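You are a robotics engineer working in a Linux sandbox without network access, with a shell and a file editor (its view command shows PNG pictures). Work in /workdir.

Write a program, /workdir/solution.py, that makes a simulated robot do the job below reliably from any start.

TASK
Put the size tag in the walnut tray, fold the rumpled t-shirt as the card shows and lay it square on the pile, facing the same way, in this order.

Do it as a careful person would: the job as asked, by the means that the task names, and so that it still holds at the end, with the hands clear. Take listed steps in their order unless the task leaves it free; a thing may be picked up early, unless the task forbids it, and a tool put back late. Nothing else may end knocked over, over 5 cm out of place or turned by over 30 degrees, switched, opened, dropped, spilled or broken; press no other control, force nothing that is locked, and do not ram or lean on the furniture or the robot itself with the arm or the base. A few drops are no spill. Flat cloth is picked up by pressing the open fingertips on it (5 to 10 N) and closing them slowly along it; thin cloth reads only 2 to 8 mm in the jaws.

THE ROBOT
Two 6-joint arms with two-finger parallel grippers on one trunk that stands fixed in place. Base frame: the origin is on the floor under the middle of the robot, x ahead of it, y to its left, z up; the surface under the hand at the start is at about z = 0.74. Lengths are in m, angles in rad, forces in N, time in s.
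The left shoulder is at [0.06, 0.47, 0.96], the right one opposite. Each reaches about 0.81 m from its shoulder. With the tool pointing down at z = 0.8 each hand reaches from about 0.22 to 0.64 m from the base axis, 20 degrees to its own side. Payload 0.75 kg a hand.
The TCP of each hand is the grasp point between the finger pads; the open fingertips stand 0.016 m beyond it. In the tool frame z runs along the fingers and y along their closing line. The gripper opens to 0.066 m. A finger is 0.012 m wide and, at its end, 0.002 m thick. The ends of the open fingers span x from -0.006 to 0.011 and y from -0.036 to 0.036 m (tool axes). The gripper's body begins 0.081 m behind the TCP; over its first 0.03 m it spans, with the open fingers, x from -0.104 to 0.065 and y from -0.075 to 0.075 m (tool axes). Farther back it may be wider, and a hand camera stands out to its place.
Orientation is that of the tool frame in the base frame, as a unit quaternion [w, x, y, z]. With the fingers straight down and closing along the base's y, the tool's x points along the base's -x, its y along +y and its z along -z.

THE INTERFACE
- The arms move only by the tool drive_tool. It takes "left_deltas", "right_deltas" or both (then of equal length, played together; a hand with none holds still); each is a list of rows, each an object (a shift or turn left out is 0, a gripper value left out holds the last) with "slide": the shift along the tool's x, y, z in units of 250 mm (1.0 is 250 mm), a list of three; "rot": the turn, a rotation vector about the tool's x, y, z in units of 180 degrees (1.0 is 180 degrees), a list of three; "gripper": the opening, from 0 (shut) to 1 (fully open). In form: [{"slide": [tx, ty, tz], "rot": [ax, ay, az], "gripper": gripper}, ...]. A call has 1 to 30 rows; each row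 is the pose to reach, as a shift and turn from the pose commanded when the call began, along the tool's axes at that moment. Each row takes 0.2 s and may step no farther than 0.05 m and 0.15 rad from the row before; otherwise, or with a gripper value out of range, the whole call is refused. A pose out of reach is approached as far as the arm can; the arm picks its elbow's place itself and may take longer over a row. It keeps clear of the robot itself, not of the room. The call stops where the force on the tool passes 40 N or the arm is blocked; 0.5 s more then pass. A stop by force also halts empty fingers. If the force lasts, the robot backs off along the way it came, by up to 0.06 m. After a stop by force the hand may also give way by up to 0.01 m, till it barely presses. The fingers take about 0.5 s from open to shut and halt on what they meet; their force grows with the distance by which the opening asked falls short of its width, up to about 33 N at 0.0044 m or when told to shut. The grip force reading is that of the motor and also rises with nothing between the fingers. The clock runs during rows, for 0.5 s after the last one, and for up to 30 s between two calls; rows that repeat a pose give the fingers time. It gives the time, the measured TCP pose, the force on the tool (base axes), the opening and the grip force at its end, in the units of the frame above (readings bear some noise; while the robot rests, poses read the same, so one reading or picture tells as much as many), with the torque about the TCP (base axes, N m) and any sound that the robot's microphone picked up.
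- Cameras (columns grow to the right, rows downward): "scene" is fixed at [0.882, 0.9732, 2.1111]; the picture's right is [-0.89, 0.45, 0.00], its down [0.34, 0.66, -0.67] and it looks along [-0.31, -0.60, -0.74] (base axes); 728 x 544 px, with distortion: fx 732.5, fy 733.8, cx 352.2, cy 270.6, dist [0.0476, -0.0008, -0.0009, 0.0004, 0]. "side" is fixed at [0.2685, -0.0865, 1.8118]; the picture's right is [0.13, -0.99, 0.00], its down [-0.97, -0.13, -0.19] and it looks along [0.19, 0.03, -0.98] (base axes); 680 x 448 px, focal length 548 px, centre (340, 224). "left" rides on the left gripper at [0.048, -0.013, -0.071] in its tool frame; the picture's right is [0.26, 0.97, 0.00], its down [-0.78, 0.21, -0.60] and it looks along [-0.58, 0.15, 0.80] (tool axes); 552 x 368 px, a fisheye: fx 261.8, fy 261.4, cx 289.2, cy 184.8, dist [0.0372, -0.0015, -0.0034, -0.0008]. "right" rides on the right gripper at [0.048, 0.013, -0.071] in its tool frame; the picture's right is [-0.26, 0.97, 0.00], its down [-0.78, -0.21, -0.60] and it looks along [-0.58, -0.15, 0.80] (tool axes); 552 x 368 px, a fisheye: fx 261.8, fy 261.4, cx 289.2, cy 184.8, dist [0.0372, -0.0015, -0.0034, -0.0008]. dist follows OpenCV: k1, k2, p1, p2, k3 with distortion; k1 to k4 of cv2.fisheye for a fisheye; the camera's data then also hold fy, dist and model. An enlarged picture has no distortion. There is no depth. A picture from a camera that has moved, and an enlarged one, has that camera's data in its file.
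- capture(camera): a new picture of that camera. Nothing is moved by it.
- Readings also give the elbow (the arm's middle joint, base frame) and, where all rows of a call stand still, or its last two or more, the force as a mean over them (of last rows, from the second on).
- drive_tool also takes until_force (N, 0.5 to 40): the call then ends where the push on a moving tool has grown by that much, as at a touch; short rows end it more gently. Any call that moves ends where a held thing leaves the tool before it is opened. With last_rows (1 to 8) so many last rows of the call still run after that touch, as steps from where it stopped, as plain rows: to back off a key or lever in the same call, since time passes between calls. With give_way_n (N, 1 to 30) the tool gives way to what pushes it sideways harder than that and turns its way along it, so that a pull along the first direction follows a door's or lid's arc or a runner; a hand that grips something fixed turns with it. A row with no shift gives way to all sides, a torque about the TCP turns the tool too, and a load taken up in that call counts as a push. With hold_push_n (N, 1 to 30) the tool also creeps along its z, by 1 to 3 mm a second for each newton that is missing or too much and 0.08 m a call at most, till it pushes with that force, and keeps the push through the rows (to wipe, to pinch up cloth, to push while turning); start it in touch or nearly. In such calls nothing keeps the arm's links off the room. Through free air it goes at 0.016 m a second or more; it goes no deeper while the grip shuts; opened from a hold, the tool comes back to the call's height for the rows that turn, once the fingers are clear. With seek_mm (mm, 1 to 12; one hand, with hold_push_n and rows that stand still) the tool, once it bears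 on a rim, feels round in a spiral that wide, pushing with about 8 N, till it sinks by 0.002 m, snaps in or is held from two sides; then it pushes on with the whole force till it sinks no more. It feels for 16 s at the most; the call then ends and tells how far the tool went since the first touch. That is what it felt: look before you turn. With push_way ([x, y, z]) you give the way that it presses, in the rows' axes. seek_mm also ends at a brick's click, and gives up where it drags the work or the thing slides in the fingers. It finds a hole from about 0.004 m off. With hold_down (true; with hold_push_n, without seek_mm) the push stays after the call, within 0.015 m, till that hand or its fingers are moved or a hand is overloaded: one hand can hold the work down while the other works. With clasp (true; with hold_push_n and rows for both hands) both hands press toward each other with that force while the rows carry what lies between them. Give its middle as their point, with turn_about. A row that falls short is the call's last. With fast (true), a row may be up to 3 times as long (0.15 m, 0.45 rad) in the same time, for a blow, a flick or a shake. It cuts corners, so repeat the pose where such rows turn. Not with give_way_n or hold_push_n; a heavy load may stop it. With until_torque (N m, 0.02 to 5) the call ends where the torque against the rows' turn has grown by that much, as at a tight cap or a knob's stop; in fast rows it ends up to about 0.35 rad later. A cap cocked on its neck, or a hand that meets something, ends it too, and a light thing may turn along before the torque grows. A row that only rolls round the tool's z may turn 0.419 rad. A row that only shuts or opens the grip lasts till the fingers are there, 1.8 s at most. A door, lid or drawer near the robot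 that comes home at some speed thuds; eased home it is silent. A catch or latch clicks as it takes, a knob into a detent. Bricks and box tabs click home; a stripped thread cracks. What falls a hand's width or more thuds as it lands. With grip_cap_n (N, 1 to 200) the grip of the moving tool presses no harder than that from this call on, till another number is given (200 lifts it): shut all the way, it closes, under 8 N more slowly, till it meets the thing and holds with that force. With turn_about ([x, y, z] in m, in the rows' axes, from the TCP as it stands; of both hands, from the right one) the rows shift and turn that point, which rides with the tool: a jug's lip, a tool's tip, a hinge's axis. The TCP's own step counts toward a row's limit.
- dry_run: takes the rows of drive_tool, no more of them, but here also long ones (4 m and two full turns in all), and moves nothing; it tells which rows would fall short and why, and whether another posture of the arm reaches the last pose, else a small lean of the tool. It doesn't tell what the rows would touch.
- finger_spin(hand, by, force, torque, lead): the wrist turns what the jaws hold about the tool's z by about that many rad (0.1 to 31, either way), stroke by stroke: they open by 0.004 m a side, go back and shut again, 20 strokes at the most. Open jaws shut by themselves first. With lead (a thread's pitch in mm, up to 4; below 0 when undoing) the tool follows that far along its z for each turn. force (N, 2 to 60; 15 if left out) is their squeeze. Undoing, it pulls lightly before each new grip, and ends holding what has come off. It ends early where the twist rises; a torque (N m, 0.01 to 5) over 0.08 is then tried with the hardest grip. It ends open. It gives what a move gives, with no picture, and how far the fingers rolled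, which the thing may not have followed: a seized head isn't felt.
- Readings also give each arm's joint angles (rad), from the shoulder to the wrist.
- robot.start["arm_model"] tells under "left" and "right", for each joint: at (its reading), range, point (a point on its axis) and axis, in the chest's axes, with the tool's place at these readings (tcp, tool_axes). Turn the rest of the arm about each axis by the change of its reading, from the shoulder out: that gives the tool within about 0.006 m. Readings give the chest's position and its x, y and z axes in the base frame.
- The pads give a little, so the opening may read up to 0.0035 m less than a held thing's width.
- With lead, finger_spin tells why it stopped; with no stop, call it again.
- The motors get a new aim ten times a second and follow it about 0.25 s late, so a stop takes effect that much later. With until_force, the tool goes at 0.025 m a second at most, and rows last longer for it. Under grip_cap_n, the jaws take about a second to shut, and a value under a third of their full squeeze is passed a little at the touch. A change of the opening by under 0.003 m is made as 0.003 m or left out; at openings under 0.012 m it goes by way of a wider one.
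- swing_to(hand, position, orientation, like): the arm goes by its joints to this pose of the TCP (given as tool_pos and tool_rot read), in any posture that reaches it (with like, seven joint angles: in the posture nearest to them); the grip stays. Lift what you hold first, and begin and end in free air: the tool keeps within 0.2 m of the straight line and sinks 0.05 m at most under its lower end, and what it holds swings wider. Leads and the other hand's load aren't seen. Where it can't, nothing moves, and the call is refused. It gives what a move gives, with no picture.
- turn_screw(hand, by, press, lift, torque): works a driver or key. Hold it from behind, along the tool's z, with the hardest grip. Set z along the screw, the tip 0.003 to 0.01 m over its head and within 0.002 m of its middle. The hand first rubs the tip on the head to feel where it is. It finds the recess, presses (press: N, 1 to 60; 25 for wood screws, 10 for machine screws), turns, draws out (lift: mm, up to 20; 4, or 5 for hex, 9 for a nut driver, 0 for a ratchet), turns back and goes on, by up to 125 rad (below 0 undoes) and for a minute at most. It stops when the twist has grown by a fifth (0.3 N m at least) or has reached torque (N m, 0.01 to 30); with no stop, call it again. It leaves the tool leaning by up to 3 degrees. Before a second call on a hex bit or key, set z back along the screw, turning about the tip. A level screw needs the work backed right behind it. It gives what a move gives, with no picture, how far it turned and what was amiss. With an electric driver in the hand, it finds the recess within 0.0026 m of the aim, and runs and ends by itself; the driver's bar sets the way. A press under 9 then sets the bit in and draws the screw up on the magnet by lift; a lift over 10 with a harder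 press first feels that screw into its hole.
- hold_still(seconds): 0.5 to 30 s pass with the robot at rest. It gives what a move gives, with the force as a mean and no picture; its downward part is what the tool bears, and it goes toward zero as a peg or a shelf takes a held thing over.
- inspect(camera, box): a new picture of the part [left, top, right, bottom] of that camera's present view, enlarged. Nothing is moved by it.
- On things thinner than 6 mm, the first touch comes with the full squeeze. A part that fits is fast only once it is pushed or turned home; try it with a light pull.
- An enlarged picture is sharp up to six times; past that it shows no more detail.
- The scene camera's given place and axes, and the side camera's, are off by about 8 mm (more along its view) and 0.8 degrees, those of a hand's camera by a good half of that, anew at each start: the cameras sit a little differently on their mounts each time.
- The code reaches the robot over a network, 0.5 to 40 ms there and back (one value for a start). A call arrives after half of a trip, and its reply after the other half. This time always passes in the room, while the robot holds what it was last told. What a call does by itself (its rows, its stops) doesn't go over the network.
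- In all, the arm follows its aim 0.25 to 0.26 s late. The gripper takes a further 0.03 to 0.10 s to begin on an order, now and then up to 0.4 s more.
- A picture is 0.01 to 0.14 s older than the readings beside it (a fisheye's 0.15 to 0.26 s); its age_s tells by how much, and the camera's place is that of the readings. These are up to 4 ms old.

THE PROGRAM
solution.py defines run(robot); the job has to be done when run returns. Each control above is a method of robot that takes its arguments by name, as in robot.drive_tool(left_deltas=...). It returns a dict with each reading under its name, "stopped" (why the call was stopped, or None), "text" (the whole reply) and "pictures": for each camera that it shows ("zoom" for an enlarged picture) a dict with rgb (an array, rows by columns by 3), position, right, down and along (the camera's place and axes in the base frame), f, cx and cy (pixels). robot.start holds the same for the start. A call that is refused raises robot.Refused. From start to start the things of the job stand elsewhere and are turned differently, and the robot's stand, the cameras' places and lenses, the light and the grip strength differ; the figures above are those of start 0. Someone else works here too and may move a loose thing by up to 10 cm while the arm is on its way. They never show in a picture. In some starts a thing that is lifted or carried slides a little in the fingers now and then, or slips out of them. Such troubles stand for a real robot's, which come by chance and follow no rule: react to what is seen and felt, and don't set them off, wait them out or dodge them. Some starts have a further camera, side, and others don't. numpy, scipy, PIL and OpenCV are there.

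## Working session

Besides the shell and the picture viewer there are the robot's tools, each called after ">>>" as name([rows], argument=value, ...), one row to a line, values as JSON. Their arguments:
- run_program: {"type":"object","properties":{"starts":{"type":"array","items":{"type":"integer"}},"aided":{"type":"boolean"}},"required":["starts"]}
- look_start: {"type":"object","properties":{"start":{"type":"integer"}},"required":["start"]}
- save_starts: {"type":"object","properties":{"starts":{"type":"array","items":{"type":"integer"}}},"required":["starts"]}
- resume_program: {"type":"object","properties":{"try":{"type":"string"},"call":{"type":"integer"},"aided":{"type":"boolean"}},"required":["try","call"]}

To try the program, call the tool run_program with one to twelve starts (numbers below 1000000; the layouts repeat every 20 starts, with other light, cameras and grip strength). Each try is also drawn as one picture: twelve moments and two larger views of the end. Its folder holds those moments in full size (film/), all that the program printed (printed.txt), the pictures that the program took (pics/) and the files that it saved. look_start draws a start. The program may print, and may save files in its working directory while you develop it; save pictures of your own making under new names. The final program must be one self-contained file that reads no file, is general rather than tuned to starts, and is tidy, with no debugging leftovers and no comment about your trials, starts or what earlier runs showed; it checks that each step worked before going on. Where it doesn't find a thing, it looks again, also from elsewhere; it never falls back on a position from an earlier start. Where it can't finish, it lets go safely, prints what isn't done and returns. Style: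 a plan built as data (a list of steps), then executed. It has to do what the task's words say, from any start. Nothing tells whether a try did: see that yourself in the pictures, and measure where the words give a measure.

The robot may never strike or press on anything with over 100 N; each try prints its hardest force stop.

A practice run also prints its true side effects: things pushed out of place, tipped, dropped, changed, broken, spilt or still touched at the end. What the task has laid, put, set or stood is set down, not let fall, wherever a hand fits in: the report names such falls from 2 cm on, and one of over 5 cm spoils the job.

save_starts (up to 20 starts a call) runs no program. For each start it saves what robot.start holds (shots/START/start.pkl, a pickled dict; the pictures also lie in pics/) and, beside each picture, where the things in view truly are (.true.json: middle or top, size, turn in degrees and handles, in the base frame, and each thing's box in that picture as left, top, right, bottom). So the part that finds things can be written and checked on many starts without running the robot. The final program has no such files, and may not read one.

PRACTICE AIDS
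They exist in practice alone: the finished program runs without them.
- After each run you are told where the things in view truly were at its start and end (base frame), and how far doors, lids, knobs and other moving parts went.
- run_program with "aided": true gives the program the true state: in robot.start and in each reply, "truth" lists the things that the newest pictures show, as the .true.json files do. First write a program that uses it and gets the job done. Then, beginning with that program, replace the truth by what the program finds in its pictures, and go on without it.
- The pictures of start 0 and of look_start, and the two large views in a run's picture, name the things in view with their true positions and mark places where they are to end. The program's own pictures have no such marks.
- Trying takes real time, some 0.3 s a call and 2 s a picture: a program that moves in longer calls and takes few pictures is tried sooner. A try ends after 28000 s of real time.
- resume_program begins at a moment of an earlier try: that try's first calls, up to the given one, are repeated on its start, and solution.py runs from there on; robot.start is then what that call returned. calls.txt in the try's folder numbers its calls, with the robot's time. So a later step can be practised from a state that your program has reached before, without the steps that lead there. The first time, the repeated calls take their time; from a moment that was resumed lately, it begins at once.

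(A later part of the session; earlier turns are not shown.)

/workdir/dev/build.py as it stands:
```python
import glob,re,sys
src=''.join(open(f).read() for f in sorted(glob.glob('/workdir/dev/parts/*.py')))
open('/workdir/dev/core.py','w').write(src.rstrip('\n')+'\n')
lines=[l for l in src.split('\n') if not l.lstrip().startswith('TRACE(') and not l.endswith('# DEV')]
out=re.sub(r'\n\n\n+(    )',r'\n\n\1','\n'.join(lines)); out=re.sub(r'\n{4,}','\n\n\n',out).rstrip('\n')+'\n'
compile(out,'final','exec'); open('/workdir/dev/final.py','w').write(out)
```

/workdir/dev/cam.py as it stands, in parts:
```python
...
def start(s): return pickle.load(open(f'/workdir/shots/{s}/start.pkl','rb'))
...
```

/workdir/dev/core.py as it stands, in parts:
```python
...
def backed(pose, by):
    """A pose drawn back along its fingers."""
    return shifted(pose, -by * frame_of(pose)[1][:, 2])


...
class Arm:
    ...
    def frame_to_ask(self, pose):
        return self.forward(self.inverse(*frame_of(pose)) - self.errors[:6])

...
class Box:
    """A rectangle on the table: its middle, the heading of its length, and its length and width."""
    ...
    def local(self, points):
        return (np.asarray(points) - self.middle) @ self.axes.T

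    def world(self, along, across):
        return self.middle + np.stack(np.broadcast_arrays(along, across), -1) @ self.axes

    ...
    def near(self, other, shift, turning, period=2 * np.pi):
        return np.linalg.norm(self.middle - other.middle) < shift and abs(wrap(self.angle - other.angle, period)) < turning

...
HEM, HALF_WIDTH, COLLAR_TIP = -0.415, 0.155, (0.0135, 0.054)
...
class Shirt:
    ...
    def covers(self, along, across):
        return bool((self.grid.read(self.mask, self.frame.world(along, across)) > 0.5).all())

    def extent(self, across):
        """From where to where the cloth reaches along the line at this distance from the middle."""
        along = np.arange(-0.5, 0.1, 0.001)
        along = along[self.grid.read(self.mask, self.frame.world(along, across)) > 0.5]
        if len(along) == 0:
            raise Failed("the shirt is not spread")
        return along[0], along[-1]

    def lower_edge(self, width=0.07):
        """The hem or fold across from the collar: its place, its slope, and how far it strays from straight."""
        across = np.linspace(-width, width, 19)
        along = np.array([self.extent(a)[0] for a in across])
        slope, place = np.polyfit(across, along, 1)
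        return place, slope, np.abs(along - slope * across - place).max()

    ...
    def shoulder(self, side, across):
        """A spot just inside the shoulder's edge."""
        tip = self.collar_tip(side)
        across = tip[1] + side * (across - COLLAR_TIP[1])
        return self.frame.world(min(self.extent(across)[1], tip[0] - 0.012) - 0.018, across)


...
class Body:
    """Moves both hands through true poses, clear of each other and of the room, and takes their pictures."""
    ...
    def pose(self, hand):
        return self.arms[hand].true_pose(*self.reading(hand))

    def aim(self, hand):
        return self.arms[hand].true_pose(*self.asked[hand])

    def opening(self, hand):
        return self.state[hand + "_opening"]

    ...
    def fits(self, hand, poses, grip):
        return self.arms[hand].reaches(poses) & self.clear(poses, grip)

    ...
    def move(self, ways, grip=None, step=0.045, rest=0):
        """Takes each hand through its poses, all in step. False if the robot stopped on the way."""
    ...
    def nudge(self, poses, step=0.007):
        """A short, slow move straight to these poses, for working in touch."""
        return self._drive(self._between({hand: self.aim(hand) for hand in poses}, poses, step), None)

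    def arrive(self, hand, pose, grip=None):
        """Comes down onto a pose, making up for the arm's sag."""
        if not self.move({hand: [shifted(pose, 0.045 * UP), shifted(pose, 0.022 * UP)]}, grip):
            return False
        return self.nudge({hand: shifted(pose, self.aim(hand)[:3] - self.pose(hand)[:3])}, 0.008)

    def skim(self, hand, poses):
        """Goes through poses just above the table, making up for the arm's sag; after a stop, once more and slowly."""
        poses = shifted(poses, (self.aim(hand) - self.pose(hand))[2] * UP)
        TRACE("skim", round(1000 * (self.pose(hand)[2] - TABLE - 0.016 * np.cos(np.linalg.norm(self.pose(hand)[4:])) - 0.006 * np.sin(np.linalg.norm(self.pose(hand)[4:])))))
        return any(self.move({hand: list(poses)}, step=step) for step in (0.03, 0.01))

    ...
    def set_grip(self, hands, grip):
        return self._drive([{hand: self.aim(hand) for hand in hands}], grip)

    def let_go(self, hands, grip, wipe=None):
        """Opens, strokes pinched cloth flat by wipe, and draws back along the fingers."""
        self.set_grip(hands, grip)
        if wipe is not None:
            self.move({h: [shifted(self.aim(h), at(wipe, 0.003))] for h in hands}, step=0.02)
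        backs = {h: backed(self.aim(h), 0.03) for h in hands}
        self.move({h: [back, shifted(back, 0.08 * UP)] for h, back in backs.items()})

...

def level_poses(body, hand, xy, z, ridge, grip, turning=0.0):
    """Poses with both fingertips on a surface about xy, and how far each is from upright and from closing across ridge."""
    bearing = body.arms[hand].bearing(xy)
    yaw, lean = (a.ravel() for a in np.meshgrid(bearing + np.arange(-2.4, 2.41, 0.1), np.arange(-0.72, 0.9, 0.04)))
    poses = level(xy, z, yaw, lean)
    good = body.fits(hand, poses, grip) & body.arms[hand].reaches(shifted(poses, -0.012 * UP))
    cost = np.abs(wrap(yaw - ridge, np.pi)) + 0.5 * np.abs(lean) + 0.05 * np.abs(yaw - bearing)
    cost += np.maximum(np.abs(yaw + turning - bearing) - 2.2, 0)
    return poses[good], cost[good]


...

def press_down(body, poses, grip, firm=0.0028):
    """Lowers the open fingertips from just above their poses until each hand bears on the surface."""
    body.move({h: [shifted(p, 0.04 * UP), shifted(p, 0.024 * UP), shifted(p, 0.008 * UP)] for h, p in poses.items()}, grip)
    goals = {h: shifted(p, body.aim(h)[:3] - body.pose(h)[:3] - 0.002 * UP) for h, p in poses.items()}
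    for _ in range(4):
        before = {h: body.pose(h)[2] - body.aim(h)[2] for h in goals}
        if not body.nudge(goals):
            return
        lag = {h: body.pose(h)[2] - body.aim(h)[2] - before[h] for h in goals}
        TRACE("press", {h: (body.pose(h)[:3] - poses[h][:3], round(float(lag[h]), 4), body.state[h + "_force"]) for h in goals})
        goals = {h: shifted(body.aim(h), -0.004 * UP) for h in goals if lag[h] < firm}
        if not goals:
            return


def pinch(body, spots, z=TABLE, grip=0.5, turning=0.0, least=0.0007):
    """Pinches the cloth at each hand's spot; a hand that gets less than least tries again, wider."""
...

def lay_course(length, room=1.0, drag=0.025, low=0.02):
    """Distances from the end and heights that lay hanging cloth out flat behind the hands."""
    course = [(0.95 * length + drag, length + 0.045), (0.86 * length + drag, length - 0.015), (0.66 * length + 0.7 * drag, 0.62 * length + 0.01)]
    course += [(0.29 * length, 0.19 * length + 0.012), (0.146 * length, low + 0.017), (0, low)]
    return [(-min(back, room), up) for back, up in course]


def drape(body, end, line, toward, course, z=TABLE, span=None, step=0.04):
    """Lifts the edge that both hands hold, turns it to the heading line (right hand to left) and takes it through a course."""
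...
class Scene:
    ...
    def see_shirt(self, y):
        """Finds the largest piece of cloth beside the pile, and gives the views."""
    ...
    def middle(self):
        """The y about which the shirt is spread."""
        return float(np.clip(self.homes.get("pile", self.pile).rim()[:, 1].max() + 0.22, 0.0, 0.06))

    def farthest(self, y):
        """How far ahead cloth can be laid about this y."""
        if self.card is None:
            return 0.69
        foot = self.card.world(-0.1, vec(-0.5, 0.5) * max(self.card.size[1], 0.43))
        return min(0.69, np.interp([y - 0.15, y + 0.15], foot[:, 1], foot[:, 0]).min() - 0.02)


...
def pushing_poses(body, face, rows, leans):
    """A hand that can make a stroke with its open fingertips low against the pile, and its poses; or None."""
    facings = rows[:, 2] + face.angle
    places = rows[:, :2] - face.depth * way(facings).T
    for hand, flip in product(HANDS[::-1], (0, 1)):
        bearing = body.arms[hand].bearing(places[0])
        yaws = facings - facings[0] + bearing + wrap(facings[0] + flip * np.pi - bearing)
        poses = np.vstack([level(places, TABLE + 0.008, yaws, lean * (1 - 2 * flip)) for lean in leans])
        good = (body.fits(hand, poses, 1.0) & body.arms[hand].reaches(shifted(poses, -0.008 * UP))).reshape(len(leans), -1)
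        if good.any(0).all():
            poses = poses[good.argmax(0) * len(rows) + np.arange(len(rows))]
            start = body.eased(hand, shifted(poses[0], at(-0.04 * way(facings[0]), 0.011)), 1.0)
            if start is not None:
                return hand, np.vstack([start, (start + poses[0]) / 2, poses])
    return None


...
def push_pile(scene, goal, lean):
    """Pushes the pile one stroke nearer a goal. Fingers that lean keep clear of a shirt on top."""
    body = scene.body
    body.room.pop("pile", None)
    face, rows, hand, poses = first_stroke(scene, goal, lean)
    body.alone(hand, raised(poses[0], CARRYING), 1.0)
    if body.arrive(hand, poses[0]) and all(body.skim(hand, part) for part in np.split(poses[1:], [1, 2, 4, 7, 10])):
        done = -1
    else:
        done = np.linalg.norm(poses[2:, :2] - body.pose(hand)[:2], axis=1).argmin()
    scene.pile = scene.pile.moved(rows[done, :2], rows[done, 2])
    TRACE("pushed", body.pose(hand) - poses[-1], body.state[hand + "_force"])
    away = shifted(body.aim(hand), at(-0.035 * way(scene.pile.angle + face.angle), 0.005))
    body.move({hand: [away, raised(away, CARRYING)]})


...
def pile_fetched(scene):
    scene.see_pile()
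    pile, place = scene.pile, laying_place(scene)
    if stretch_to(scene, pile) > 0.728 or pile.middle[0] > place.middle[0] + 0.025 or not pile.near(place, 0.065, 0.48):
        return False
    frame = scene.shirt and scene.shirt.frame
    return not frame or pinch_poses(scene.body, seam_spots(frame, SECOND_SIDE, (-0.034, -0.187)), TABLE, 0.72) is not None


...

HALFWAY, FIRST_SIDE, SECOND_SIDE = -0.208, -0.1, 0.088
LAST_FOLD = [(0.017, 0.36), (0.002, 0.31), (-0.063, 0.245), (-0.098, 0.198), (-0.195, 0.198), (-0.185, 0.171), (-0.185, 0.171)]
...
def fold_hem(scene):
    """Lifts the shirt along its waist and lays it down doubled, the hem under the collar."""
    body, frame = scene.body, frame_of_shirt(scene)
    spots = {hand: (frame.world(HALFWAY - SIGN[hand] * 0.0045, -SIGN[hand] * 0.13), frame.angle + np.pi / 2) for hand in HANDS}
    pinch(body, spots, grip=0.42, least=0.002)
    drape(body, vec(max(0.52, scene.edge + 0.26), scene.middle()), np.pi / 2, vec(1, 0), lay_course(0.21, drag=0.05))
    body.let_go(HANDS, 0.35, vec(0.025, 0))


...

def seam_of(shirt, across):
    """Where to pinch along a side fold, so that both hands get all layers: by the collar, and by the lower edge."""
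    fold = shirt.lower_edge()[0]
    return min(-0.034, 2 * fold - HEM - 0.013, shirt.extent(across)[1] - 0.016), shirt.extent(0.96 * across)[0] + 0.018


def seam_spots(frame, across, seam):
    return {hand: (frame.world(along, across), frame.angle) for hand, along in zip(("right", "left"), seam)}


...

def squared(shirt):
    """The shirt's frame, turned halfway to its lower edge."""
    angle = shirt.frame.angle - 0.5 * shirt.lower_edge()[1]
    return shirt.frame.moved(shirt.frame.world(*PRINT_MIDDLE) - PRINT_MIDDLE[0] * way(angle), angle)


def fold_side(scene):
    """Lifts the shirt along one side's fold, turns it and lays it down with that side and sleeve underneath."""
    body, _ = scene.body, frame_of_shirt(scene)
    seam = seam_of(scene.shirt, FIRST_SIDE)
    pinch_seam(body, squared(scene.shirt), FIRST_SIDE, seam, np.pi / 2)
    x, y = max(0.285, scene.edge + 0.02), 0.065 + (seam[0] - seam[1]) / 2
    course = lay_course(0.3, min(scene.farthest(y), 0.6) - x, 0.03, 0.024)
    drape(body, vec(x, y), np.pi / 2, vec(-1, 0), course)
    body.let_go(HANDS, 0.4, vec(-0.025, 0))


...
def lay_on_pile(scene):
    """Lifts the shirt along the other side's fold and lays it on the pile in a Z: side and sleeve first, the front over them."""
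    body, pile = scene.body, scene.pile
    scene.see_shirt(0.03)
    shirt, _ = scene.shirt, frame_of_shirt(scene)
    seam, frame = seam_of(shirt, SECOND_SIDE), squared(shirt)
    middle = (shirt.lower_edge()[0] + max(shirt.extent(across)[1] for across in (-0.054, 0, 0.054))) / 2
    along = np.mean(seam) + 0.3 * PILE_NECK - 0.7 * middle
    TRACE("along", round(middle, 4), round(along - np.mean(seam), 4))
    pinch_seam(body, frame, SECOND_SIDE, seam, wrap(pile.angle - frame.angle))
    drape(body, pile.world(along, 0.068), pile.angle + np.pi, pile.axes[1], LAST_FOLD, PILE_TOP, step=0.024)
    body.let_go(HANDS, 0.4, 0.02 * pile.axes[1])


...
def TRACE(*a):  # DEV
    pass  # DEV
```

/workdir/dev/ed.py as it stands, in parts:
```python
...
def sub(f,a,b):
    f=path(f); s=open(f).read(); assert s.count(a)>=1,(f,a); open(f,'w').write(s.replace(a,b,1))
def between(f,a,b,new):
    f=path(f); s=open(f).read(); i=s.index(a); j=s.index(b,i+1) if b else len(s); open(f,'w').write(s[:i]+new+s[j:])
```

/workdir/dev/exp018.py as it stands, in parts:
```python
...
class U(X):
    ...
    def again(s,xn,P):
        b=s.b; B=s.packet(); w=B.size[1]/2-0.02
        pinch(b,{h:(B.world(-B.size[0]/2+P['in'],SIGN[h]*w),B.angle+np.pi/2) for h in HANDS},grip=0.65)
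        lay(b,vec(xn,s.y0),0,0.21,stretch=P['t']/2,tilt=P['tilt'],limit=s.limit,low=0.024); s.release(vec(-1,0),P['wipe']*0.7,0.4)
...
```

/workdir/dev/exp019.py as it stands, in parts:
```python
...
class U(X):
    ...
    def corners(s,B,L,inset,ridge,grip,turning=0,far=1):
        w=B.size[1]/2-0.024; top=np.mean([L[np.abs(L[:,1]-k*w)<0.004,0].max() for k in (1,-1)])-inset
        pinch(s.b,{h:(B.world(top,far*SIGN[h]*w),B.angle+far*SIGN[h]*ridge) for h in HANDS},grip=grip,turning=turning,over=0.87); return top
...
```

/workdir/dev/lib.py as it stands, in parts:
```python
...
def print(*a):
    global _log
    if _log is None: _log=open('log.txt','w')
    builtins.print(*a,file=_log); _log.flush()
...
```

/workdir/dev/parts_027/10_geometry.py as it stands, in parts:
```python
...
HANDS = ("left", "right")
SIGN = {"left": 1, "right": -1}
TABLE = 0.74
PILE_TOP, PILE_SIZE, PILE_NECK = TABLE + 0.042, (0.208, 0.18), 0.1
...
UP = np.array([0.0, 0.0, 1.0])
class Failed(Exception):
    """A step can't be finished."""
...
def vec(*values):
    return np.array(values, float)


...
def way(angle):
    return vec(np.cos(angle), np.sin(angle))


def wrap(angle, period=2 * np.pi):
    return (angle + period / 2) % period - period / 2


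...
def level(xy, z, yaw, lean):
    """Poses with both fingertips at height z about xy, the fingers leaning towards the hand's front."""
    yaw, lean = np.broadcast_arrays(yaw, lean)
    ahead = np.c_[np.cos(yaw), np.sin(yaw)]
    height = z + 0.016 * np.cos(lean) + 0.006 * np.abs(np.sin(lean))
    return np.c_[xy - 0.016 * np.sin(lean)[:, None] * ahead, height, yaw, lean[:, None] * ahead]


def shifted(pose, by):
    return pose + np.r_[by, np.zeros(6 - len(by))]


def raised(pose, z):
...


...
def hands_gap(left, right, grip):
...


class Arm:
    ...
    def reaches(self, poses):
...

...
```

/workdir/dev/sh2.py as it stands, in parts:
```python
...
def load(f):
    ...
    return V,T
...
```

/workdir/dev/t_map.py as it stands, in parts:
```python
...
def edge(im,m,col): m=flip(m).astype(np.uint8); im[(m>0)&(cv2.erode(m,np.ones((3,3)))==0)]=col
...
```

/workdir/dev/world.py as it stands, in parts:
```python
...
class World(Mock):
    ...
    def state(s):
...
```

```bash
cd /workdir/dev; for r in 025 026 027 028; do for d in /workdir/runs/${r}_start*; do echo -n "${d##*/} "; awk '/^step/{st=$2} /^see shirt/{if(st=="spread"){n++; if(n==2){sub(/ v[0-9]+_.*/,""); print}}}' $d/log.txt | cut -c1-150; done; done
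```

```text
025_start121 see shirt Shirt(0.94 0.05 Box([ 0.3376 -0.0419], -167.1, [0. 0.]) (array([-0.3523,  0.0943,  0.0017]), [-8, -4, -12, -23, -40]))
025_start123 see shirt Shirt(0.94 0.08 Box([ 0.3188 -0.0267], -165.3, [0. 0.]) (array([-0.3701,  0.1956,  0.0015]), [-8, -7, -15, -28, -45]))
025_start124 see shirt Shirt(0.94 0.04 Box([ 0.3667 -0.0539], -170.8, [0. 0.]) (array([-0.3696,  0.0426,  0.0026]), [-6, -3, -12, -24, -37]))
025_start127 see shirt Shirt(0.94 0.07 Box([0.2887 0.0174], 176.3, [0. 0.]) (array([-0.323 , -0.085 ,  0.0013]), [-6, -3, -7, -17, -29]))
025_start128 see shirt Shirt(0.95 0.07 Box([0.2824 0.0196], 176.5, [0. 0.]) (array([-0.3471, -0.0395,  0.0023]), [-9, -7, -10, -19, -29]))
025_start130 see shirt Shirt(0.92 0.04 Box([ 0.3961 -0.0948], -164.7, [0. 0.]) (array([-0.3437,  0.2671,  0.0018]), [-5, -5, -52, -53, -54]))
025_start131 see shirt Shirt(0.95 0.05 Box([ 0.2898 -0.039 ], -175.0, [0. 0.]) (array([-0.3729,  0.0586,  0.0011]), [-7, -2, -7, -18, -38]))
025_start132 see shirt Shirt(0.91 0.13 Box([ 0.3055 -0.0875], -164.1, [0. 0.]) (array([-0.3473,  0.2118,  0.0016]), [-6, -10, -26, -48, -49]))
025_start133 see shirt Shirt(0.94 0.05 Box([ 0.3228 -0.0719], -167.0, [0. 0.]) (array([-0.3531,  0.1917,  0.0046]), [-5, -3, -9, -21, -37]))
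025_start134 see shirt Shirt(0.88 0.13 Box([ 0.3465 -0.0548], -161.2, [0. 0.]) (array([-0.3491,  0.314 ,  0.0024]), [-5, -20, -54, -54, -66]))
025_start138 see shirt Shirt(0.94 0.05 Box([ 0.3438 -0.0997], -163.6, [0. 0.]) (array([-0.3497,  0.2405,  0.0014]), [-7, -17, -49, -49, -50]))
025_start139 see shirt Shirt(0.94 0.03 Box([ 0.3612 -0.0516], -170.7, [0. 0.]) (array([-0.3653,  0.1022,  0.0017]), [-6, -2, -10, -26, -51]))
026_start140 see shirt Shirt(0.94 0.04 Box([ 0.3394 -0.0769], -167.2, [0. 0.]) (array([-0.3743,  0.1265,  0.0016]), [-9, -8, -30, -42, -51]))
026_start142 see shirt Shirt(0.92 0.12 Box([0.3748 0.0721], 175.8, [0. 0.]) (array([-0.3264, -0.1313,  0.0016]), [-2, -1, -6, -14, -26]))
026_start144 see shirt Shirt(0.94 0.05 Box([0.3888 0.0212], 176.3, [0. 0.]) (array([-0.3334, -0.085 ,  0.0023]), [1, -1, -8, -17, -29]))
026_start145 see shirt Shirt(0.92 0.03 Box([ 0.3388 -0.0819], -166.3, [0. 0.]) (array([-0.3508,  0.2371,  0.0028]), [-6, -13, -33, -38, -41]))
026_start148 see shirt Shirt(0.94 0.07 Box([ 0.2682 -0.0409], -173.8, [0. 0.]) (array([-0.3677, -0.0047,  0.001 ]), [-8, -5, -9, -21, -44]))
026_start149 see shirt Shirt(0.94 0.04 Box([ 0.3554 -0.0659], -168.4, [0. 0.]) (array([-0.3636,  0.2301,  0.0016]), [-4, -2, -10, -25, -45]))
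026_start150 see shirt Shirt(0.93 0.06 Box([ 0.3824 -0.0751], -166.4, [0. 0.]) (array([-0.3418,  0.1184,  0.0019]), [-8, -18, -46, -47, -49]))
026_start151 see shirt Shirt(0.95 0.06 Box([ 0.3208 -0.0382], -174.3, [0. 0.]) (array([-0.3701,  0.058 ,  0.0018]), [-7, -3, -7, -15, -28]))
026_start156 see shirt Shirt(0.92 0.04 Box([ 0.3359 -0.0599], -169.3, [0. 0.]) (array([-0.3195,  0.0972,  0.0017]), [-7, -24, -35, -35, -36]))
026_start157 see shirt Shirt(0.85 0.18 Box([ 0.3819 -0.071 ], -165.8, [0. 0.]) (array([-0.3247,  0.2547,  0.0014]), [-14, -14, -35, -34, -36]))
026_start158 see shirt Shirt(0.95 0.06 Box([ 0.315  -0.0545], -169.2, [0. 0.]) (array([-0.3617,  0.1351,  0.0036]), [-8, -7, -12, -31, -48]))
026_start159 see shirt Shirt(0.92 0.04 Box([ 0.381  -0.0932], -165.9, [0. 0.]) (array([-0.3474,  0.272 ,  0.0017]), [-6, -18, -38, -45, -47]))
027_start160 see shirt Shirt(0.95 0.06 Box([ 0.3196 -0.0552], -170.9, [0. 0.]) (array([-0.3635,  0.1852,  0.0013]), [-11, -8, -15, -26, -44]))
027_start162 see shirt Shirt(0.93 0.06 Box([ 0.3401 -0.0175], -169.8, [0. 0.]) (array([-0.3392,  0.097 ,  0.0025]), [-8, -4, -20, -29, -41]))
027_start164 see shirt Shirt(0.92 0.04 Box([ 0.3653 -0.0536], -168.8, [0. 0.]) (array([-0.3592,  0.1329,  0.0016]), [-6, -3, -11, -21, -31]))
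027_start165 see shirt Shirt(0.93 0.05 Box([ 0.3429 -0.0805], -167.8, [0. 0.]) (array([-0.3467,  0.1674,  0.0013]), [-6, -11, -49, -50, -51]))
027_start168 see shirt Shirt(0.94 0.07 Box([ 0.2859 -0.0572], -170.7, [0. 0.]) (array([-0.3564,  0.1786,  0.0019]), [-11, -10, -11, -26, -49]))
027_start170 see shirt Shirt(0.92 0.07 Box([ 0.4106 -0.107 ], -161.1, [0. 0.]) (array([-0.3261,  0.2062,  0.0025]), [-3, -16, -45, -49, -57]))
027_start171 see shirt Shirt(0.95 0.08 Box([0.3307 0.0498], 172.8, [0. 0.]) (array([-0.3392, -0.0911,  0.0009]), [-6, -3, -7, -17, -26]))
027_start172 see shirt Shirt(0.93 0.07 Box([ 0.3222 -0.0273], -175.0, [0. 0.]) (array([-0.3412,  0.173 ,  0.0015]), [-10, -9, -18, -25, -33]))
027_start176 see shirt Shirt(0.93 0.11 Box([ 0.3101 -0.0221], -177.8, [0. 0.]) (array([-0.3446,  0.0751,  0.0014]), [-9, -9, -14, -21, -28]))
027_start177 see shirt Shirt(0.94 0.04 Box([ 0.3442 -0.0896], -165.6, [0. 0.]) (array([-0.3517,  0.2332,  0.0011]), [-3, -9, -47, -46, -47]))
027_start178 see shirt Shirt(0.92 0.05 Box([ 0.356  -0.1028], -163.8, [0. 0.]) (array([-0.3427,  0.2377,  0.0014]), [-6, -15, -49, -47, -50]))
027_start179 see shirt Shirt(0.95 0.03 Box([ 0.3853 -0.066 ], -169.2, [0. 0.]) (array([-0.3289,  0.1029,  0.0043]), [-7, -2, -5, -19, -32]))
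028_start182 see shirt Shirt(0.95 0.05 Box([0.3501 0.0557], 179.4, [0. 0.]) (array([-0.3208, -0.0607,  0.002 ]), [-7, -3, -8, -19, -31]))
028_start184 see shirt Shirt(0.90 0.08 Box([0.3942 0.0094], 178.1, [0. 0.]) (array([-0.3204, -0.0715,  0.0016]), [-5, -3, -6, -13, -25]))
028_start185 see shirt Shirt(0.91 0.09 Box([ 0.3571 -0.093 ], -164.4, [0. 0.]) (array([-0.3398,  0.1965,  0.0026]), [-6, -22, -44, -45, -50]))
028_start187 see shirt Shirt(0.95 0.04 Box([ 0.2905 -0.0095], -178.5, [0. 0.]) (array([-0.3191, -0.0298,  0.0013]), [-9, -7, -11, -20, -28]))
028_start188 see shirt Shirt(0.94 0.07 Box([ 0.2728 -0.0505], -174.0, [0. 0.]) (array([-0.3539,  0.0402,  0.0014]), [-7, -5, -13, -20, -29]))
028_start189 see shirt Shirt(0.95 0.03 Box([ 0.3501 -0.0595], -169.4, [0. 0.]) (array([-0.3778,  0.1795,  0.0016]), [-9, -3, -6, -21, -47]))
028_start190 see shirt Shirt(0.92 0.07 Box([ 0.3878 -0.0364], -175.0, [0. 0.]) (array([-0.3393,  0.122 ,  0.0017]), [-9, -8, -27, -32, -39]))
028_start193 see shirt Shirt(0.94 0.06 Box([ 0.322 -0.075], -166.7, [0. 0.]) (array([-0.3691,  0.1349,  0.0016]), [-8, -8, -11, -24, -56]))
028_start195 see shirt Shirt(0.93 0.03 Box([0.2819 0.0009], -173.7, [0. 0.]) (array([-0.3411,  0.0259,  0.0011]), [-7, -8, -17, -29, -46]))
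028_start197 see shirt Shirt(0.92 0.02 Box([ 0.3389 -0.0903], -165.0, [0. 0.]) (array([-0.3574,  0.2314,  0.002 ]), [-8, -7, -47, -44, -47]))
028_start198 see shirt Shirt(0.87 0.13 Box([ 0.3339 -0.0836], -163.5, [0. 0.]) (array([-0.3554,  0.254 ,  0.0032]), [-11, -6, -36, -37, -41]))
028_start199 see shirt Shirt(0.85 0.12 Box([ 0.3883 -0.0964], -161.0, [0. 0.]) (array([-0.3431,  0.2637,  0.0014]), [-8, -11, -39, -41, -43]))
```

```bash
cd /workdir/dev; for r in 025 026 027; do for d in /workdir/runs/${r}_start*; do echo -n "${d##*/} "; python3 - $d <<'E'
import sys,re
st=None; out=[]
for l in open(sys.argv[1]+'/log.txt'):
    if l.startswith('step'): st=l.split()[1]; out.append('|'+st) if st in('spread','hem') else None
    if l.startswith('pinch') and st in('spread','hem'): out.append(' '.join(f"{h[0]}{float(v)*1000:.1f}" for h,v in re.findall(r"'(\w+)': \(([\d.]+),",l)))
print(' '.join(out))
E
done; done; sed -n 1,200p parts_027/70_fold.py | sed -n 12,60p
```

```text
025_start121 |spread l4.9 r4.4 |hem l2.3 r3.6
025_start123 |spread l2.3 r3.5 |hem l2.3 r2.5
025_start124 |spread l2.6 r4.1 |hem l2.6 r2.2
025_start127 |spread l6.7 r4.2 |hem l2.2 r3.1
025_start128 |spread l7.9 r2.4 |hem l2.4 r3.7
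025_start130 |spread l2.4 r3.1 |hem l2.4 r2.9
025_start131 |spread l2.2 r3.5 |hem l2.7 r2.4
025_start132 |spread l3.2 r6.8 |spread l4.3 r4.3 |hem l3.6 r2.9
025_start133 |spread l2.5 r3.2 |hem l2.1 r3.0
025_start134 |spread l6.0 r8.4 |hem l3.1 r0.5 r5.8
025_start138 |spread l2.4 r3.5 |hem l1.8 r3.7
025_start139 |spread l2.4 r4.8 |hem l2.4 r3.3
026_start140 |spread l4.6 r3.7 |hem l0.0 r2.5 l3.3
026_start142 |spread l4.8 r4.0 |hem l4.0 r3.2
026_start144 |spread l3.4 r3.9 |hem l2.4 r3.1
026_start145 |spread l3.5 r7.7 |hem l3.2 r3.5
026_start148 |spread l5.4 r6.4 |hem l2.6 r3.2
026_start149 |spread l3.1 r3.4 |hem l2.5 r2.8
026_start150 |spread l1.8 r3.9 |hem l3.5 r3.2
026_start151 |spread l3.6 r3.2 |hem l2.4 r3.2
026_start156 |spread l2.0 r7.1 |hem l3.1 r3.4
026_start157 |spread l3.7 r6.7 |hem l2.4 r4.0 |spread l2.5 r2.5 |spread l2.9 r3.4 |spread l6.1 r3.0 |spread l2.5 r7.9 |spread l2.2 r3.0 |hem l0.0 r5.1 l1.9 |spread l3.4 r3.0 |hem l3.7 r2.4
026_start158 |spread l2.4 r4.3 |hem l3.8 r4.1
026_start159 |spread l3.2 r4.3 |hem l2.3 r2.2
027_start160 |spread l5.1 r3.0 |spread l4.2 r4.2 |hem l2.7 r3.0
027_start162 |spread l3.2 r4.1 |spread l4.6 r2.7 |spread l4.3 r3.0 |hem l2.4 r2.4
027_start164 |spread l2.3 r5.5 |spread l3.5 r3.5 |hem l3.2 r2.6
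027_start165 |spread l3.1 r3.7 |spread l2.9 r3.1 |spread l3.5 r4.0 |hem l2.9 r2.6
027_start168 |spread l2.9 r8.6 |spread l3.8 r4.6 |hem l2.6 r7.0 |spread l3.6 r3.6 |hem l2.4 r3.1 |spread l3.4 r0.0 r2.4 |spread l3.6 r4.1 |spread l2.9 r3.1 |spread l2.9 r4.1
027_start170 |spread l3.1 r5.0 |spread l3.4 r3.4 |spread l3.9 r2.9 |spread l3.9 r4.2 |spread |spread l4.2 r4.1 |hem l2.7 r2.7
027_start171 |spread l6.7 r8.2 |spread l3.7 r2.8 |hem l3.2 r3.3
027_start172 |spread l3.2 r6.2 |spread l4.6 r3.4 |hem l3.7 r0.0 r3.8
027_start176 |spread l6.9 r4.4 |spread l4.1 r2.8 |hem l3.2 r2.3
027_start177 |spread l2.4 r3.5 |spread l4.6 r3.3 |spread l3.3 r3.5 |spread l4.6 r4.0 |hem l0.0 r3.3 l4.4 |spread l3.5 r2.9 |spread l3.1 r4.4 |spread l3.5 r4.2 |hem l3.7 r3.1
027_start178 |spread l2.8 r3.7 |spread l4.0 r3.7 |spread l3.4 r3.1 |spread l3.4 r3.4 |spread l2.8 r3.4 |hem l2.2 r3.1
027_start179 |spread l2.2 r8.4 |spread l4.0 r2.5 |hem l3.2 r4.6


def pull_by_corners(scene):
    """Takes two corners on the near side and lays the shirt out away from the robot, which turns it over."""
    body, y, tips = scene.body, scene.middle(), scene.shirt.tips
    pairs = [(a, b) for a, b in product(tips, tips) if a[0][1] - b[0][1] > 0.08]
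    pairs.sort(key=lambda p: p[1][0][1] - p[0][0][1] + 1.5 * (p[0][0][0] + p[1][0][0]) + 0.05 * (p[0][2] + p[1][2]))
    for pair in pairs:
        spots = {hand: (xy + 0.012 * way(inward), inward) for hand, (xy, inward, _) in zip(HANDS, pair)}
        if pinch_poses(body, spots, TABLE, 0.55):
            TRACE("corners", spots)
            pinch(body, spots, grip=0.55)
            x = min(max(0.655, scene.edge + 0.4), scene.farthest(y))
            drape(body, vec(x, y), np.pi / 2, vec(1, 0), lay_course(0.39, x - 0.245), span=0.31)
            return body.let_go(HANDS, 0.45)
    raise Failed("the shirt shows no two corners within reach")


def pull_by_shoulders(scene):
    """Lifts the shirt by its shoulders, so that it hangs out, and lays it down with the collar towards the robot."""
    body, shirt, y = scene.body, scene.shirt, scene.middle()
    across = 0.11 if shirt.lower_edge()[0] < -0.28 else 0.072
    spots = {hand: (shirt.shoulder(-SIGN[hand], across), shirt.frame.angle + np.pi / 2) for hand in HANDS}
    pinch(body, spots, grip=0.45, turning=wrap(np.pi - shirt.frame.angle))
    far = min(scene.farthest(y), 0.68)
    x, span = max(0.25, far - 0.39, scene.edge + 0.05), max(np.linalg.norm(spots["left"][0] - spots["right"][0]) + 0.008, 2 * across)
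    drape(body, vec(x, y), np.pi / 2, vec(-1, 0), lay_course(0.385, far - x), span=span)
    body.let_go(HANDS, 0.35, vec(-0.025, 0))


def spread(scene):
    scene.body.room.pop("heap", None)
    if scene.shirt is None:
        scene.see_shirt(np.clip(scene.heap[:, 1].mean(), -0.08, 0.08))
    frame = scene.shirt.frame
    if frame and abs(wrap(frame.angle - np.pi)) < 1.9:
        pull_by_shoulders(scene)
    else:
        pull_by_corners(scene)


def flat(shirt):
    if shirt.frame is None or abs(wrap(shirt.frame.angle - np.pi)) > 0.6:
        return False
    return shirt.covers(HALFWAY, vec(-0.135, 0.135)) and shirt.distortion < 0.25 and shirt.lower_edge()[0] < -0.385


def is_spread(scene):
    scene.see_shirt(scene.middle())
```

```bash
cd /workdir/dev; cp -r parts parts_028; cat ed.py; sed -n 1,200p parts/10_geometry.py | grep -n "^def \|^class \|^[A-Z_]* *=\|^[A-Z_, ]* = " ; grep -n "pinch_poses\|seam_spots\|pinch(" -r parts/*.py world.py t_plan.py | cut -c1-170
```

```text
import glob
def path(f): return glob.glob(f'/workdir/dev/parts/{f}*')[0] if f[0].isdigit() else f
def sub(f,a,b):
    f=path(f); s=open(f).read(); assert s.count(a)>=1,(f,a); open(f,'w').write(s.replace(a,b,1))
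def between(f,a,b,new):
    f=path(f); s=open(f).read(); i=s.index(a); j=s.index(b,i+1) if b else len(s); open(f,'w').write(s[:i]+new+s[j:])
16:HANDS = ("left", "right")
17:SIGN = {"left": 1, "right": -1}
18:TABLE = 0.74
19:PILE_TOP, PILE_SIZE, PILE_NECK = TABLE + 0.042, (0.208, 0.18), 0.1
20:PACKET_TOP = PILE_TOP + 0.02
21:TRAY_FLOOR, TRAY_RIM, TRAY_SIZE = TABLE + 0.005, TABLE + 0.022, (0.13, 0.13)
22:TAG_HEIGHT, TAG_SIZE = 0.018, (0.09, 0.04)
23:TAG_ZONES = (0.058, 0.022), (0.082, 0.032), TAG_SIZE, (0.106, 0.056)  # its lettering, the bare margin, its brim and what lies around it
24:UP = np.array([0.0, 0.0, 1.0])
27:class Failed(Exception):
34:def vec(*values):
38:def unit(v):
42:def at(xy, z):
46:def heading(v):
50:def way(angle):
54:def wrap(angle, period=2 * np.pi):
58:def turn(rotvec):
64:def rotvec_of(rot):
68:def from_quaternion(q):
72:def pose_at(xy, z, yaw, lean=(0.0, 0.0)):
77:def frame_of(pose):
82:def pose_of(pos, rot):
87:def level(xy, z, yaw, lean):
95:def shifted(pose, by):
99:def raised(pose, z):
103:def backed(pose, by):
108:def hand_balls(poses, grip):
118:def hands_gap(left, right, grip):
123:class Arm:
126:    UPPER, FORE, HAND = 0.30594, 0.3, 0.2
parts/50_cloth.py:15:def pinch_poses(body, spots, z, grip, turning=0.0):
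parts/50_cloth.py:47:def pinch(body, spots, z=TABLE, grip=0.5, turning=0.0, least=0.0007):
parts/50_cloth.py:49:    poses = pinch_poses(body, spots, z, grip, turning)
parts/60_things.py:286:    return not frame or pinch_poses(scene.body, seam_spots(frame, SECOND_SIDE, (-0.034, -0.187)), TABLE, 0.72) is not None
parts/70_fold.py:30:        if pinch_poses(scene.body, spots, TABLE, 0.55, -side):
parts/70_fold.py:32:            pinch(scene.body, spots, grip=0.55, turning=-side)
parts/70_fold.py:41:    pinch(scene.body, spots, grip=0.45, turning=wrap(np.pi - shirt.frame.angle))
parts/70_fold.py:74:    pinch(body, spots, grip=0.42, least=0.002)
parts/70_fold.py:97:def seam_spots(frame, across, seam):
parts/70_fold.py:103:    pinch(body, seam_spots(frame, across, seam), TABLE, 0.72, turning, least=0.004)
```

```bash
cd /workdir/dev; python3 - <<'E'
from ed import *
between('50','def level_poses','def press_down','''# Where to pinch: the heading of the ridge to be raised, the least thickness wanted, and how far back along the ridge to try again.
Spot = namedtuple("Spot", "place ridge least retreat", defaults=[0.0007, 0.0])


def level_poses(body, hand, spot, grip, turning):
    """Poses with both fingertips on the table about a spot, and how far each is from upright and from closing across its ridge."""
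    bearing = body.arms[hand].bearing(spot.place)
    yaw, lean = (a.ravel() for a in np.meshgrid(bearing + np.arange(-2.4, 2.41, 0.1), np.arange(-0.72, 0.9, 0.04)))
    poses = level(spot.place, TABLE, yaw, lean)
    good = body.fits(hand, poses, grip) & body.arms[hand].reaches(shifted(poses, -0.012 * UP))
    cost = np.abs(wrap(yaw - spot.ridge, np.pi)) + 0.5 * np.abs(lean) + 0.05 * np.abs(yaw - bearing)
    cost += np.maximum(np.abs(yaw + turning - bearing) - 2.2, 0)
    return poses[good], cost[good]


def pinch_poses(body, spots, grip, turning=0.0):
    """The best poses for pinching at each hand's spot, or None. A hand that has no spot stays where it is."""
    options = (level_poses(body, h, spots[h], grip, turning) if h in spots else (body.aim(h)[None], vec(0)) for h in HANDS)
    (left, left_cost), (right, right_cost) = options
    order = np.argsort(left_cost[:, None] ** 2 + right_cost**2, axis=None)[:60000]
    for first in range(0, len(order), 1500):
        i, j = np.divmod(order[first : first + 1500], len(right))
        good = hands_gap(left[i], right[j], grip) > 0.016
        if good.any():
            return {hand: pose for hand, pose in zip(HANDS, (left[i[good.argmax()]], right[j[good.argmax()]])) if hand in spots}
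    return None


''')
between('50','def pinch(','def lay_course','''def pinch(body, spots, grip, turning=0.0):
    """Pinches the cloth at each hand's spot; a hand that gets too little tries again, wider."""
    poses = pinch_poses(body, spots, grip, turning)
    if poses is None:
        raise Failed("the cloth lies out of reach")
    TRACE("poses", poses)
    body.move({h: [raised(p, TABLE + 0.13)] for h, p in poses.items()}, grip)
    for attempt in range(3):
        press_down(body, poses, grip + 0.12 * attempt, 0.0028 + 0.0006 * attempt)
        for _ in range(3):
            if body.set_grip(list(poses), 0.0) and all(body.opening(h) < 0.02 for h in poses):
                break
        TRACE("pinch", body.state["clock"], {h: (body.opening(h), body.pose(h)[:3] - poses[h][:3]) for h in poses})
        spots = {h: s._replace(place=s.place - s.retreat * way(s.ridge)) for h, s in spots.items() if body.opening(h) < s.least}
        if not spots or attempt == 2:
            break
        body.set_grip(list(spots), grip)
        body.nudge({h: shifted(body.aim(h), 0.03 * UP) for h in spots}, 0.02)
        others = pinch_poses(body, spots, grip, turning) or poses
        poses = {h: others[h] if abs(others[h][3] - poses[h][3]) < 0.7 else poses[h] for h in spots}
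        TRACE("again", poses)
    if any(body.opening(hand) < 0.0007 for hand in HANDS):
        raise Failed("the fingers got no cloth")


''')
between('70','HALFWAY, FIRST_SIDE','def is_spread','''HALFWAY, FIRST_SIDE, SECOND_SIDE = -0.204, -0.1, 0.088
HEM_FOLD = [(-0.29, 0.255), (-0.283, 0.205), (-0.198, 0.17), (-0.118, 0.12), (-0.05, 0.06), (-0.025, 0.038), (0, 0.02)]
LAST_FOLD = [(0.017, 0.36), (0.002, 0.31), (-0.063, 0.245), (-0.098, 0.198), (-0.195, 0.198), (-0.185, 0.171), (-0.185, 0.171)]
LAST_FOLD += [(-0.145, 0.166), (-0.085, 0.116), (-0.037, 0.066), (0, 0.028)]


def frame_of_shirt(scene):
    if scene.shirt is None or scene.shirt.frame is None:
        raise Failed("the shirt's print doesn't show")
    return scene.shirt.frame


def pull_by_corners(scene, side=0.0):
    """Takes two corners on the near side, or on the side turned from it by some angle, and lays the shirt out away from the robot."""
    body, y = scene.body, scene.middle()
    tips = [(Box((0, 0), side).local(xy), angle, Spot(xy + 0.012 * way(inward), inward)) for xy, inward, angle in scene.shirt.tips]
    pairs = [(a, b) for a, b in product(tips, tips) if a[0][1] - b[0][1] > 0.08]
    for a, b in sorted(pairs, key=lambda p: p[1][0][1] - p[0][0][1] + 1.5 * (p[0][0][0] + p[1][0][0]) + 0.05 * (p[0][1] + p[1][1])):
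        spots = {"left": a[2], "right": b[2]}
        if pinch_poses(body, spots, 0.55, -side):
            TRACE("corners", spots)
            pinch(body, spots, 0.55, -side)
            far = min(scene.farthest(y), 0.06 + np.sqrt(0.705**2 - (0.315 + y) ** 2))
            x = max(min(far, 0.655), scene.edge + 0.39)
            course = [(min(out, far - x), up) for out, up in lay_course(0.39, x - 0.245)]
            drape(body, vec(x, y), np.pi / 2, vec(1, 0), course, span=0.31)
            return body.let_go(HANDS, 0.45)
    raise Failed("the shirt shows no two corners within reach")


def pull_by_shoulders(scene):
    """Lifts the shirt by its shoulders, so that it hangs out, and lays it down with the collar towards the robot."""
    body, shirt, y = scene.body, scene.shirt, scene.middle()
    across = 0.11 if shirt.lower_edge()[0] < -0.28 else 0.072
    spots = {hand: Spot(shirt.shoulder(-SIGN[hand], across), shirt.frame.angle + np.pi / 2) for hand in HANDS}
    pinch(body, spots, 0.45, wrap(np.pi - shirt.frame.angle))
    far = min(scene.farthest(y), 0.68)
    x, span = max(0.25, far - 0.39, scene.edge + 0.05), np.linalg.norm(spots["left"].place - spots["right"].place) + 0.008
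    drape(body, vec(x, y), np.pi / 2, vec(-1, 0), lay_course(0.385, far - x), span=max(span, 2 * across))
    body.let_go(HANDS, 0.35, vec(-0.025, 0))


def spread(scene):
    """Lifts the shirt and lays it out: by its shoulders where they can be told and reached, else by two corners."""
    scene.body.room.pop("heap", None)
    if scene.shirt is None:
        scene.see_shirt(np.clip(scene.heap[:, 1].mean(), -0.08, 0.08))
    frame = scene.shirt.frame
    if frame is None:
        pull_by_corners(scene)
    elif abs(wrap(frame.angle - np.pi)) < 1.9:
        pull_by_shoulders(scene)
    else:
        pull_by_corners(scene, frame.angle - np.copysign(np.pi / 2, frame.angle))


def flat(shirt):
    """Face up, the collar near. A hem that is tucked under, short of the waist, falls open when the waist is lifted."""
    if shirt.frame is None or abs(wrap(shirt.frame.angle - np.pi)) > 0.6:
        return False
    place, slope, _ = shirt.lower_edge()
    return shirt.covers(HALFWAY, vec(-0.135, 0.135)) and shirt.distortion < 0.25 and place + 0.13 * abs(slope) < -0.308


''')
between('70','    spots = {hand: (frame.world(HALFWAY','    body.let_go(HANDS, 0.35, vec(0.025','''    spots = {h: Spot(frame.world(HALFWAY - SIGN[h] * 0.0045, -SIGN[h] * 0.13), frame.angle + np.pi / 2, 0.002) for h in HANDS}
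    pinch(body, spots, 0.42)
    drape(body, vec(max(0.52, scene.edge + 0.26), scene.middle()), np.pi / 2, vec(1, 0), HEM_FOLD)
''')
between('70','def seam_of','def squared','''def seam_spots(shirt, across):
    """Where to pinch along a side fold, so that both hands get all layers: by the collar, and by the lower edge."""
    frame, fold = squared(shirt), shirt.lower_edge()[0]
    top, bottom = min(-0.036, 2 * fold - HEM - 0.013, shirt.extent(across)[1] - 0.016), shirt.extent(0.96 * across)[0] + 0.018
    return {"left": Spot(frame.world(bottom, across), frame.angle, 0.004), "right": Spot(frame.world(top, across), frame.angle, 0.0047, 0.016)}


''')
between('70','    seam = seam_of(scene.shirt, FIRST','    course = lay_course(0.3','''    pinch(body, seam_spots(scene.shirt, FIRST_SIDE), 0.72, np.pi / 2)
    x, y = max(0.285, scene.edge + 0.02), 0.065 + np.linalg.norm(body.pose("left")[:2] - body.pose("right")[:2]) / 2
''')
between('70','    seam, frame = seam_of(shirt, SECOND','    drape(body, pile.world','''    middle = (shirt.lower_edge()[0] + max(shirt.extent(across)[1] for across in (-0.054, 0, 0.054))) / 2
    pinch(body, seam_spots(shirt, SECOND_SIDE), 0.72, wrap(pile.angle - shirt.frame.angle))
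    along = np.mean([squared(shirt).local(body.pose(hand)[:2])[0] for hand in HANDS]) + 0.3 * PILE_NECK - 0.7 * middle
    TRACE("along", round(middle, 4), round(along, 4), seam_spots(shirt, SECOND_SIDE), [body.pose(hand)[:2] for hand in HANDS])
''')
sub('60','''    frame = scene.shirt and scene.shirt.frame
    return not frame or pinch_poses(scene.body, seam_spots(frame, SECOND_SIDE, (-0.034, -0.187)), TABLE, 0.72) is not None''','''    return not (scene.shirt and scene.shirt.frame) or pinch_poses(scene.body, seam_spots(scene.shirt, SECOND_SIDE), 0.72) is not None''')
between('40','    def skim','        TRACE("skim"','''    def sag(self, hand):
        return (self.aim(hand) - self.pose(hand))[2]

    def skim(self, hand, poses, lifts):
        """Goes through poses just above the table, lifted by the arm's sag within bounds; after a stop, once more and slowly."""
        poses = shifted(poses, np.clip(self.sag(hand), *lifts) * UP)
''')
sub('60','''    if body.arrive(hand, poses[0]) and all(body.skim(hand, part) for part in np.split(poses[1:], [1, 2, 4, 7, 10])):
        done = -1
    else:
        done = np.linalg.norm(poses[2:, :2] - body.pose(hand)[:2], axis=1).argmin()
''','''    going, sag = body.arrive(hand, poses[0]), body.sag(hand)
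    for part in np.split(poses[1:], [1, 2, 4, 6, 8, 11]):
        on_table = min(part[:, 0].min(), body.aim(hand)[0]) > scene.edge + 0.01  # there the fingertips had better touch than ride up
        going = going and body.skim(hand, part, (sag - 0.012, sag + (0.003 if on_table else 0.015)))
    done = -1 if going else np.linalg.norm(poses[2:, :2] - body.pose(hand)[:2], axis=1).argmin()
''')
sub('60','TABLE + 0.008, yaws','TABLE + 0.007, yaws')
E
python3 build.py; sed -n 85,122p parts/10_geometry.py; grep -n "^pinch\|^poses" /workdir/runs/028_start182/log.txt | tail -4
```

```text
def level(xy, z, yaw, lean):
    """Poses with both fingertips at height z about xy, the fingers leaning towards the hand's front."""
    yaw, lean = np.broadcast_arrays(yaw, lean)
    ahead = np.c_[np.cos(yaw), np.sin(yaw)]
    height = z + 0.016 * np.cos(lean) + 0.006 * np.abs(np.sin(lean))
    return np.c_[xy - 0.016 * np.sin(lean)[:, None] * ahead, height, yaw, lean[:, None] * ahead]


def shifted(pose, by):
    return pose + np.r_[by, np.zeros(6 - len(by))]


def raised(pose, z):
    return np.r_[pose[:2], z, pose[3:]]


def backed(pose, by):
    """A pose drawn back along its fingers."""
    return shifted(pose, -by * frame_of(pose)[1][:, 2])


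def hand_balls(poses, grip):
    """Balls that cover a hand but for its fingertips: their middles at each pose, and their radii."""
    half = 0.033 * grip
    balls = [(0, k * (half + 0.006), -0.035, 0.018) for k in (1, -1)]
    balls += [(0, k * max(half + 0.017, 0.03), -0.082, 0.026) for k in (1, -1)] + [(0, k * 0.06, -0.096, 0.021) for k in (1, -1)]
    balls += [(0, 0, -0.08, 0.033), (0, 0, -0.125, 0.04), (0, 0, -0.2, 0.042), (0.048, 0, -0.078, 0.02), (-0.083, 0, -0.107, 0.032)]
    pos, rot = frame_of(poses)
    return pos[..., None, :] + np.array(balls)[:, :3] @ np.swapaxes(rot, -1, -2), np.array(balls)[:, 3]


def hands_gap(left, right, grip):
    (a, radii), (b, _) = hand_balls(left, grip), hand_balls(right, grip)
    return (np.linalg.norm(a[..., :, None, :] - b[..., None, :, :], axis=-1) - radii - radii[:, None]).min((-1, -2))


84:poses {'left': array([0.5213, 0.1394, 0.756 , 0.0781, 0.    , 0.    ]), 'right': array([0.3579, 0.1187, 0.7566, 0.3935, 0.5541, 0.2301])}
86:pinch 265.8 {'left': (0.0063, array([ 0.0038, -0.0014,  0.0043])), 'right': (0.0084, array([0.0036, 0.0011, 0.0042]))}
118:poses {'left': array([ 0.4332,  0.216 ,  0.7571, -1.5073,  0.0229, -0.3593]), 'right': array([0.4355, 0.0572, 0.7571, 1.5574, 0.0054, 0.4   ])}
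120:pinch 352.6 {'left': (0.0063, array([ 0.0032, -0.0028,  0.0043])), 'right': (0.0063, array([0.0014, 0.0047, 0.0039]))}
```

```bash
cd /workdir/dev; python3 - <<'E'
from ed import *
sub('70','squared(shirt).local(body.pose(hand)[:2])[0]','squared(shirt).local(backed(body.pose(hand), -0.016)[:2])[0]')
E
python3 build.py; cat > /tmp/rt.py <<'E'
import numpy as np, core as C, pickle, time
from core import *
np.set_printoptions(precision=3,suppress=True,linewidth=200)
class R: start=pickle.load(open('/workdir/shots/0/start.pkl','rb'))
b=Body(R)
for name,F,w,turning in [('side',Box((0.31,0.0),np.pi),-0.1,np.pi/2),('side',Box((0.31,0.06),np.pi),-0.1,np.pi/2),('side',Box((0.35,0.03),np.pi+0.05),-0.1,np.pi/2),('side',Box((0.35,0.06),np.pi-0.05),-0.1,np.pi/2),('lay',Box((0.36,0.03),-np.pi/2),0.088,1.27),('lay',Box((0.42,0.03),-np.pi/2+0.1),0.088,1.2)]:
    sp={'left':Spot(F.world(-0.187,w),F.angle),'right':Spot(F.world(-0.036,w),F.angle)}
    P=pinch_poses(b,sp,0.72,turning); print(name,P)
    if P is None: continue
    for h in HANDS: b.asked[h]=b.arms[h].frame_to_ask(P[h])
    for k in (1,2):
        t=time.time(); Q=pinch_poses(b,{'right':Spot(F.world(-0.036-0.016*k,w),F.angle)},0.72,turning); print('   ',k,Q,round(time.time()-t,2))
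E
PYTHONPATH=.:$PYTHONPATH python3 /tmp/rt.py
```

```text
side {'left': array([ 0.497,  0.1  ,  0.756, -0.003,  0.   , -0.   ]), 'right': array([0.339, 0.099, 0.757, 0.206, 0.431, 0.09 ])}
    1 {'right': array([0.354, 0.098, 0.757, 0.184, 0.551, 0.102])} 0.02
    2 {'right': array([0.37 , 0.098, 0.757, 0.262, 0.541, 0.145])} 0.02
side {'left': array([ 0.497,  0.16 ,  0.756, -0.017,  0.   , -0.   ]), 'right': array([0.338, 0.154, 0.756, 0.645, 0.576, 0.433])}
    1 {'right': array([0.352, 0.153, 0.755, 0.624, 0.682, 0.491])} 0.01
    2 {'right': array([0.369, 0.153, 0.755, 0.703, 0.61 , 0.517])} 0.01
side {'left': array([ 0.532,  0.139,  0.756, -0.011,  0.   , -0.   ]), 'right': array([0.372, 0.127, 0.756, 0.481, 0.603, 0.314])}
    1 {'right': array([0.388, 0.127, 0.756, 0.561, 0.576, 0.362])} 0.01
    2 {'right': array([0.403, 0.127, 0.755, 0.541, 0.72 , 0.433])} 0.01
side {'left': array([ 0.542,  0.151,  0.756, -0.086,  0.   , -0.   ]), 'right': array([0.383, 0.15 , 0.756, 0.786, 0.537, 0.538])}
    1 {'right': array([0.398, 0.149, 0.755, 0.766, 0.634, 0.61 ])} 0.01
    2 None 0.01
lay {'left': array([ 0.448,  0.221,  0.757, -1.578, -0.002, -0.24 ]), 'right': array([0.448, 0.059, 0.757, 1.544, 0.013, 0.48 ])}
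    1 {'right': array([0.448, 0.073, 0.757, 1.558, 0.008, 0.6  ])} 0.01
    2 {'right': array([ 0.448,  0.087,  0.755,  1.572, -0.001,  0.8  ])} 0.02
lay {'left': array([ 0.489,  0.225,  0.756, -1.419,  0.   , -0.   ]), 'right': array([0.501, 0.064, 0.756, 1.287, 0.213, 0.73 ])}
    1 {'right': array([0.498, 0.079, 0.755, 1.203, 0.302, 0.784])} 0.01
    2 None 0.01
```

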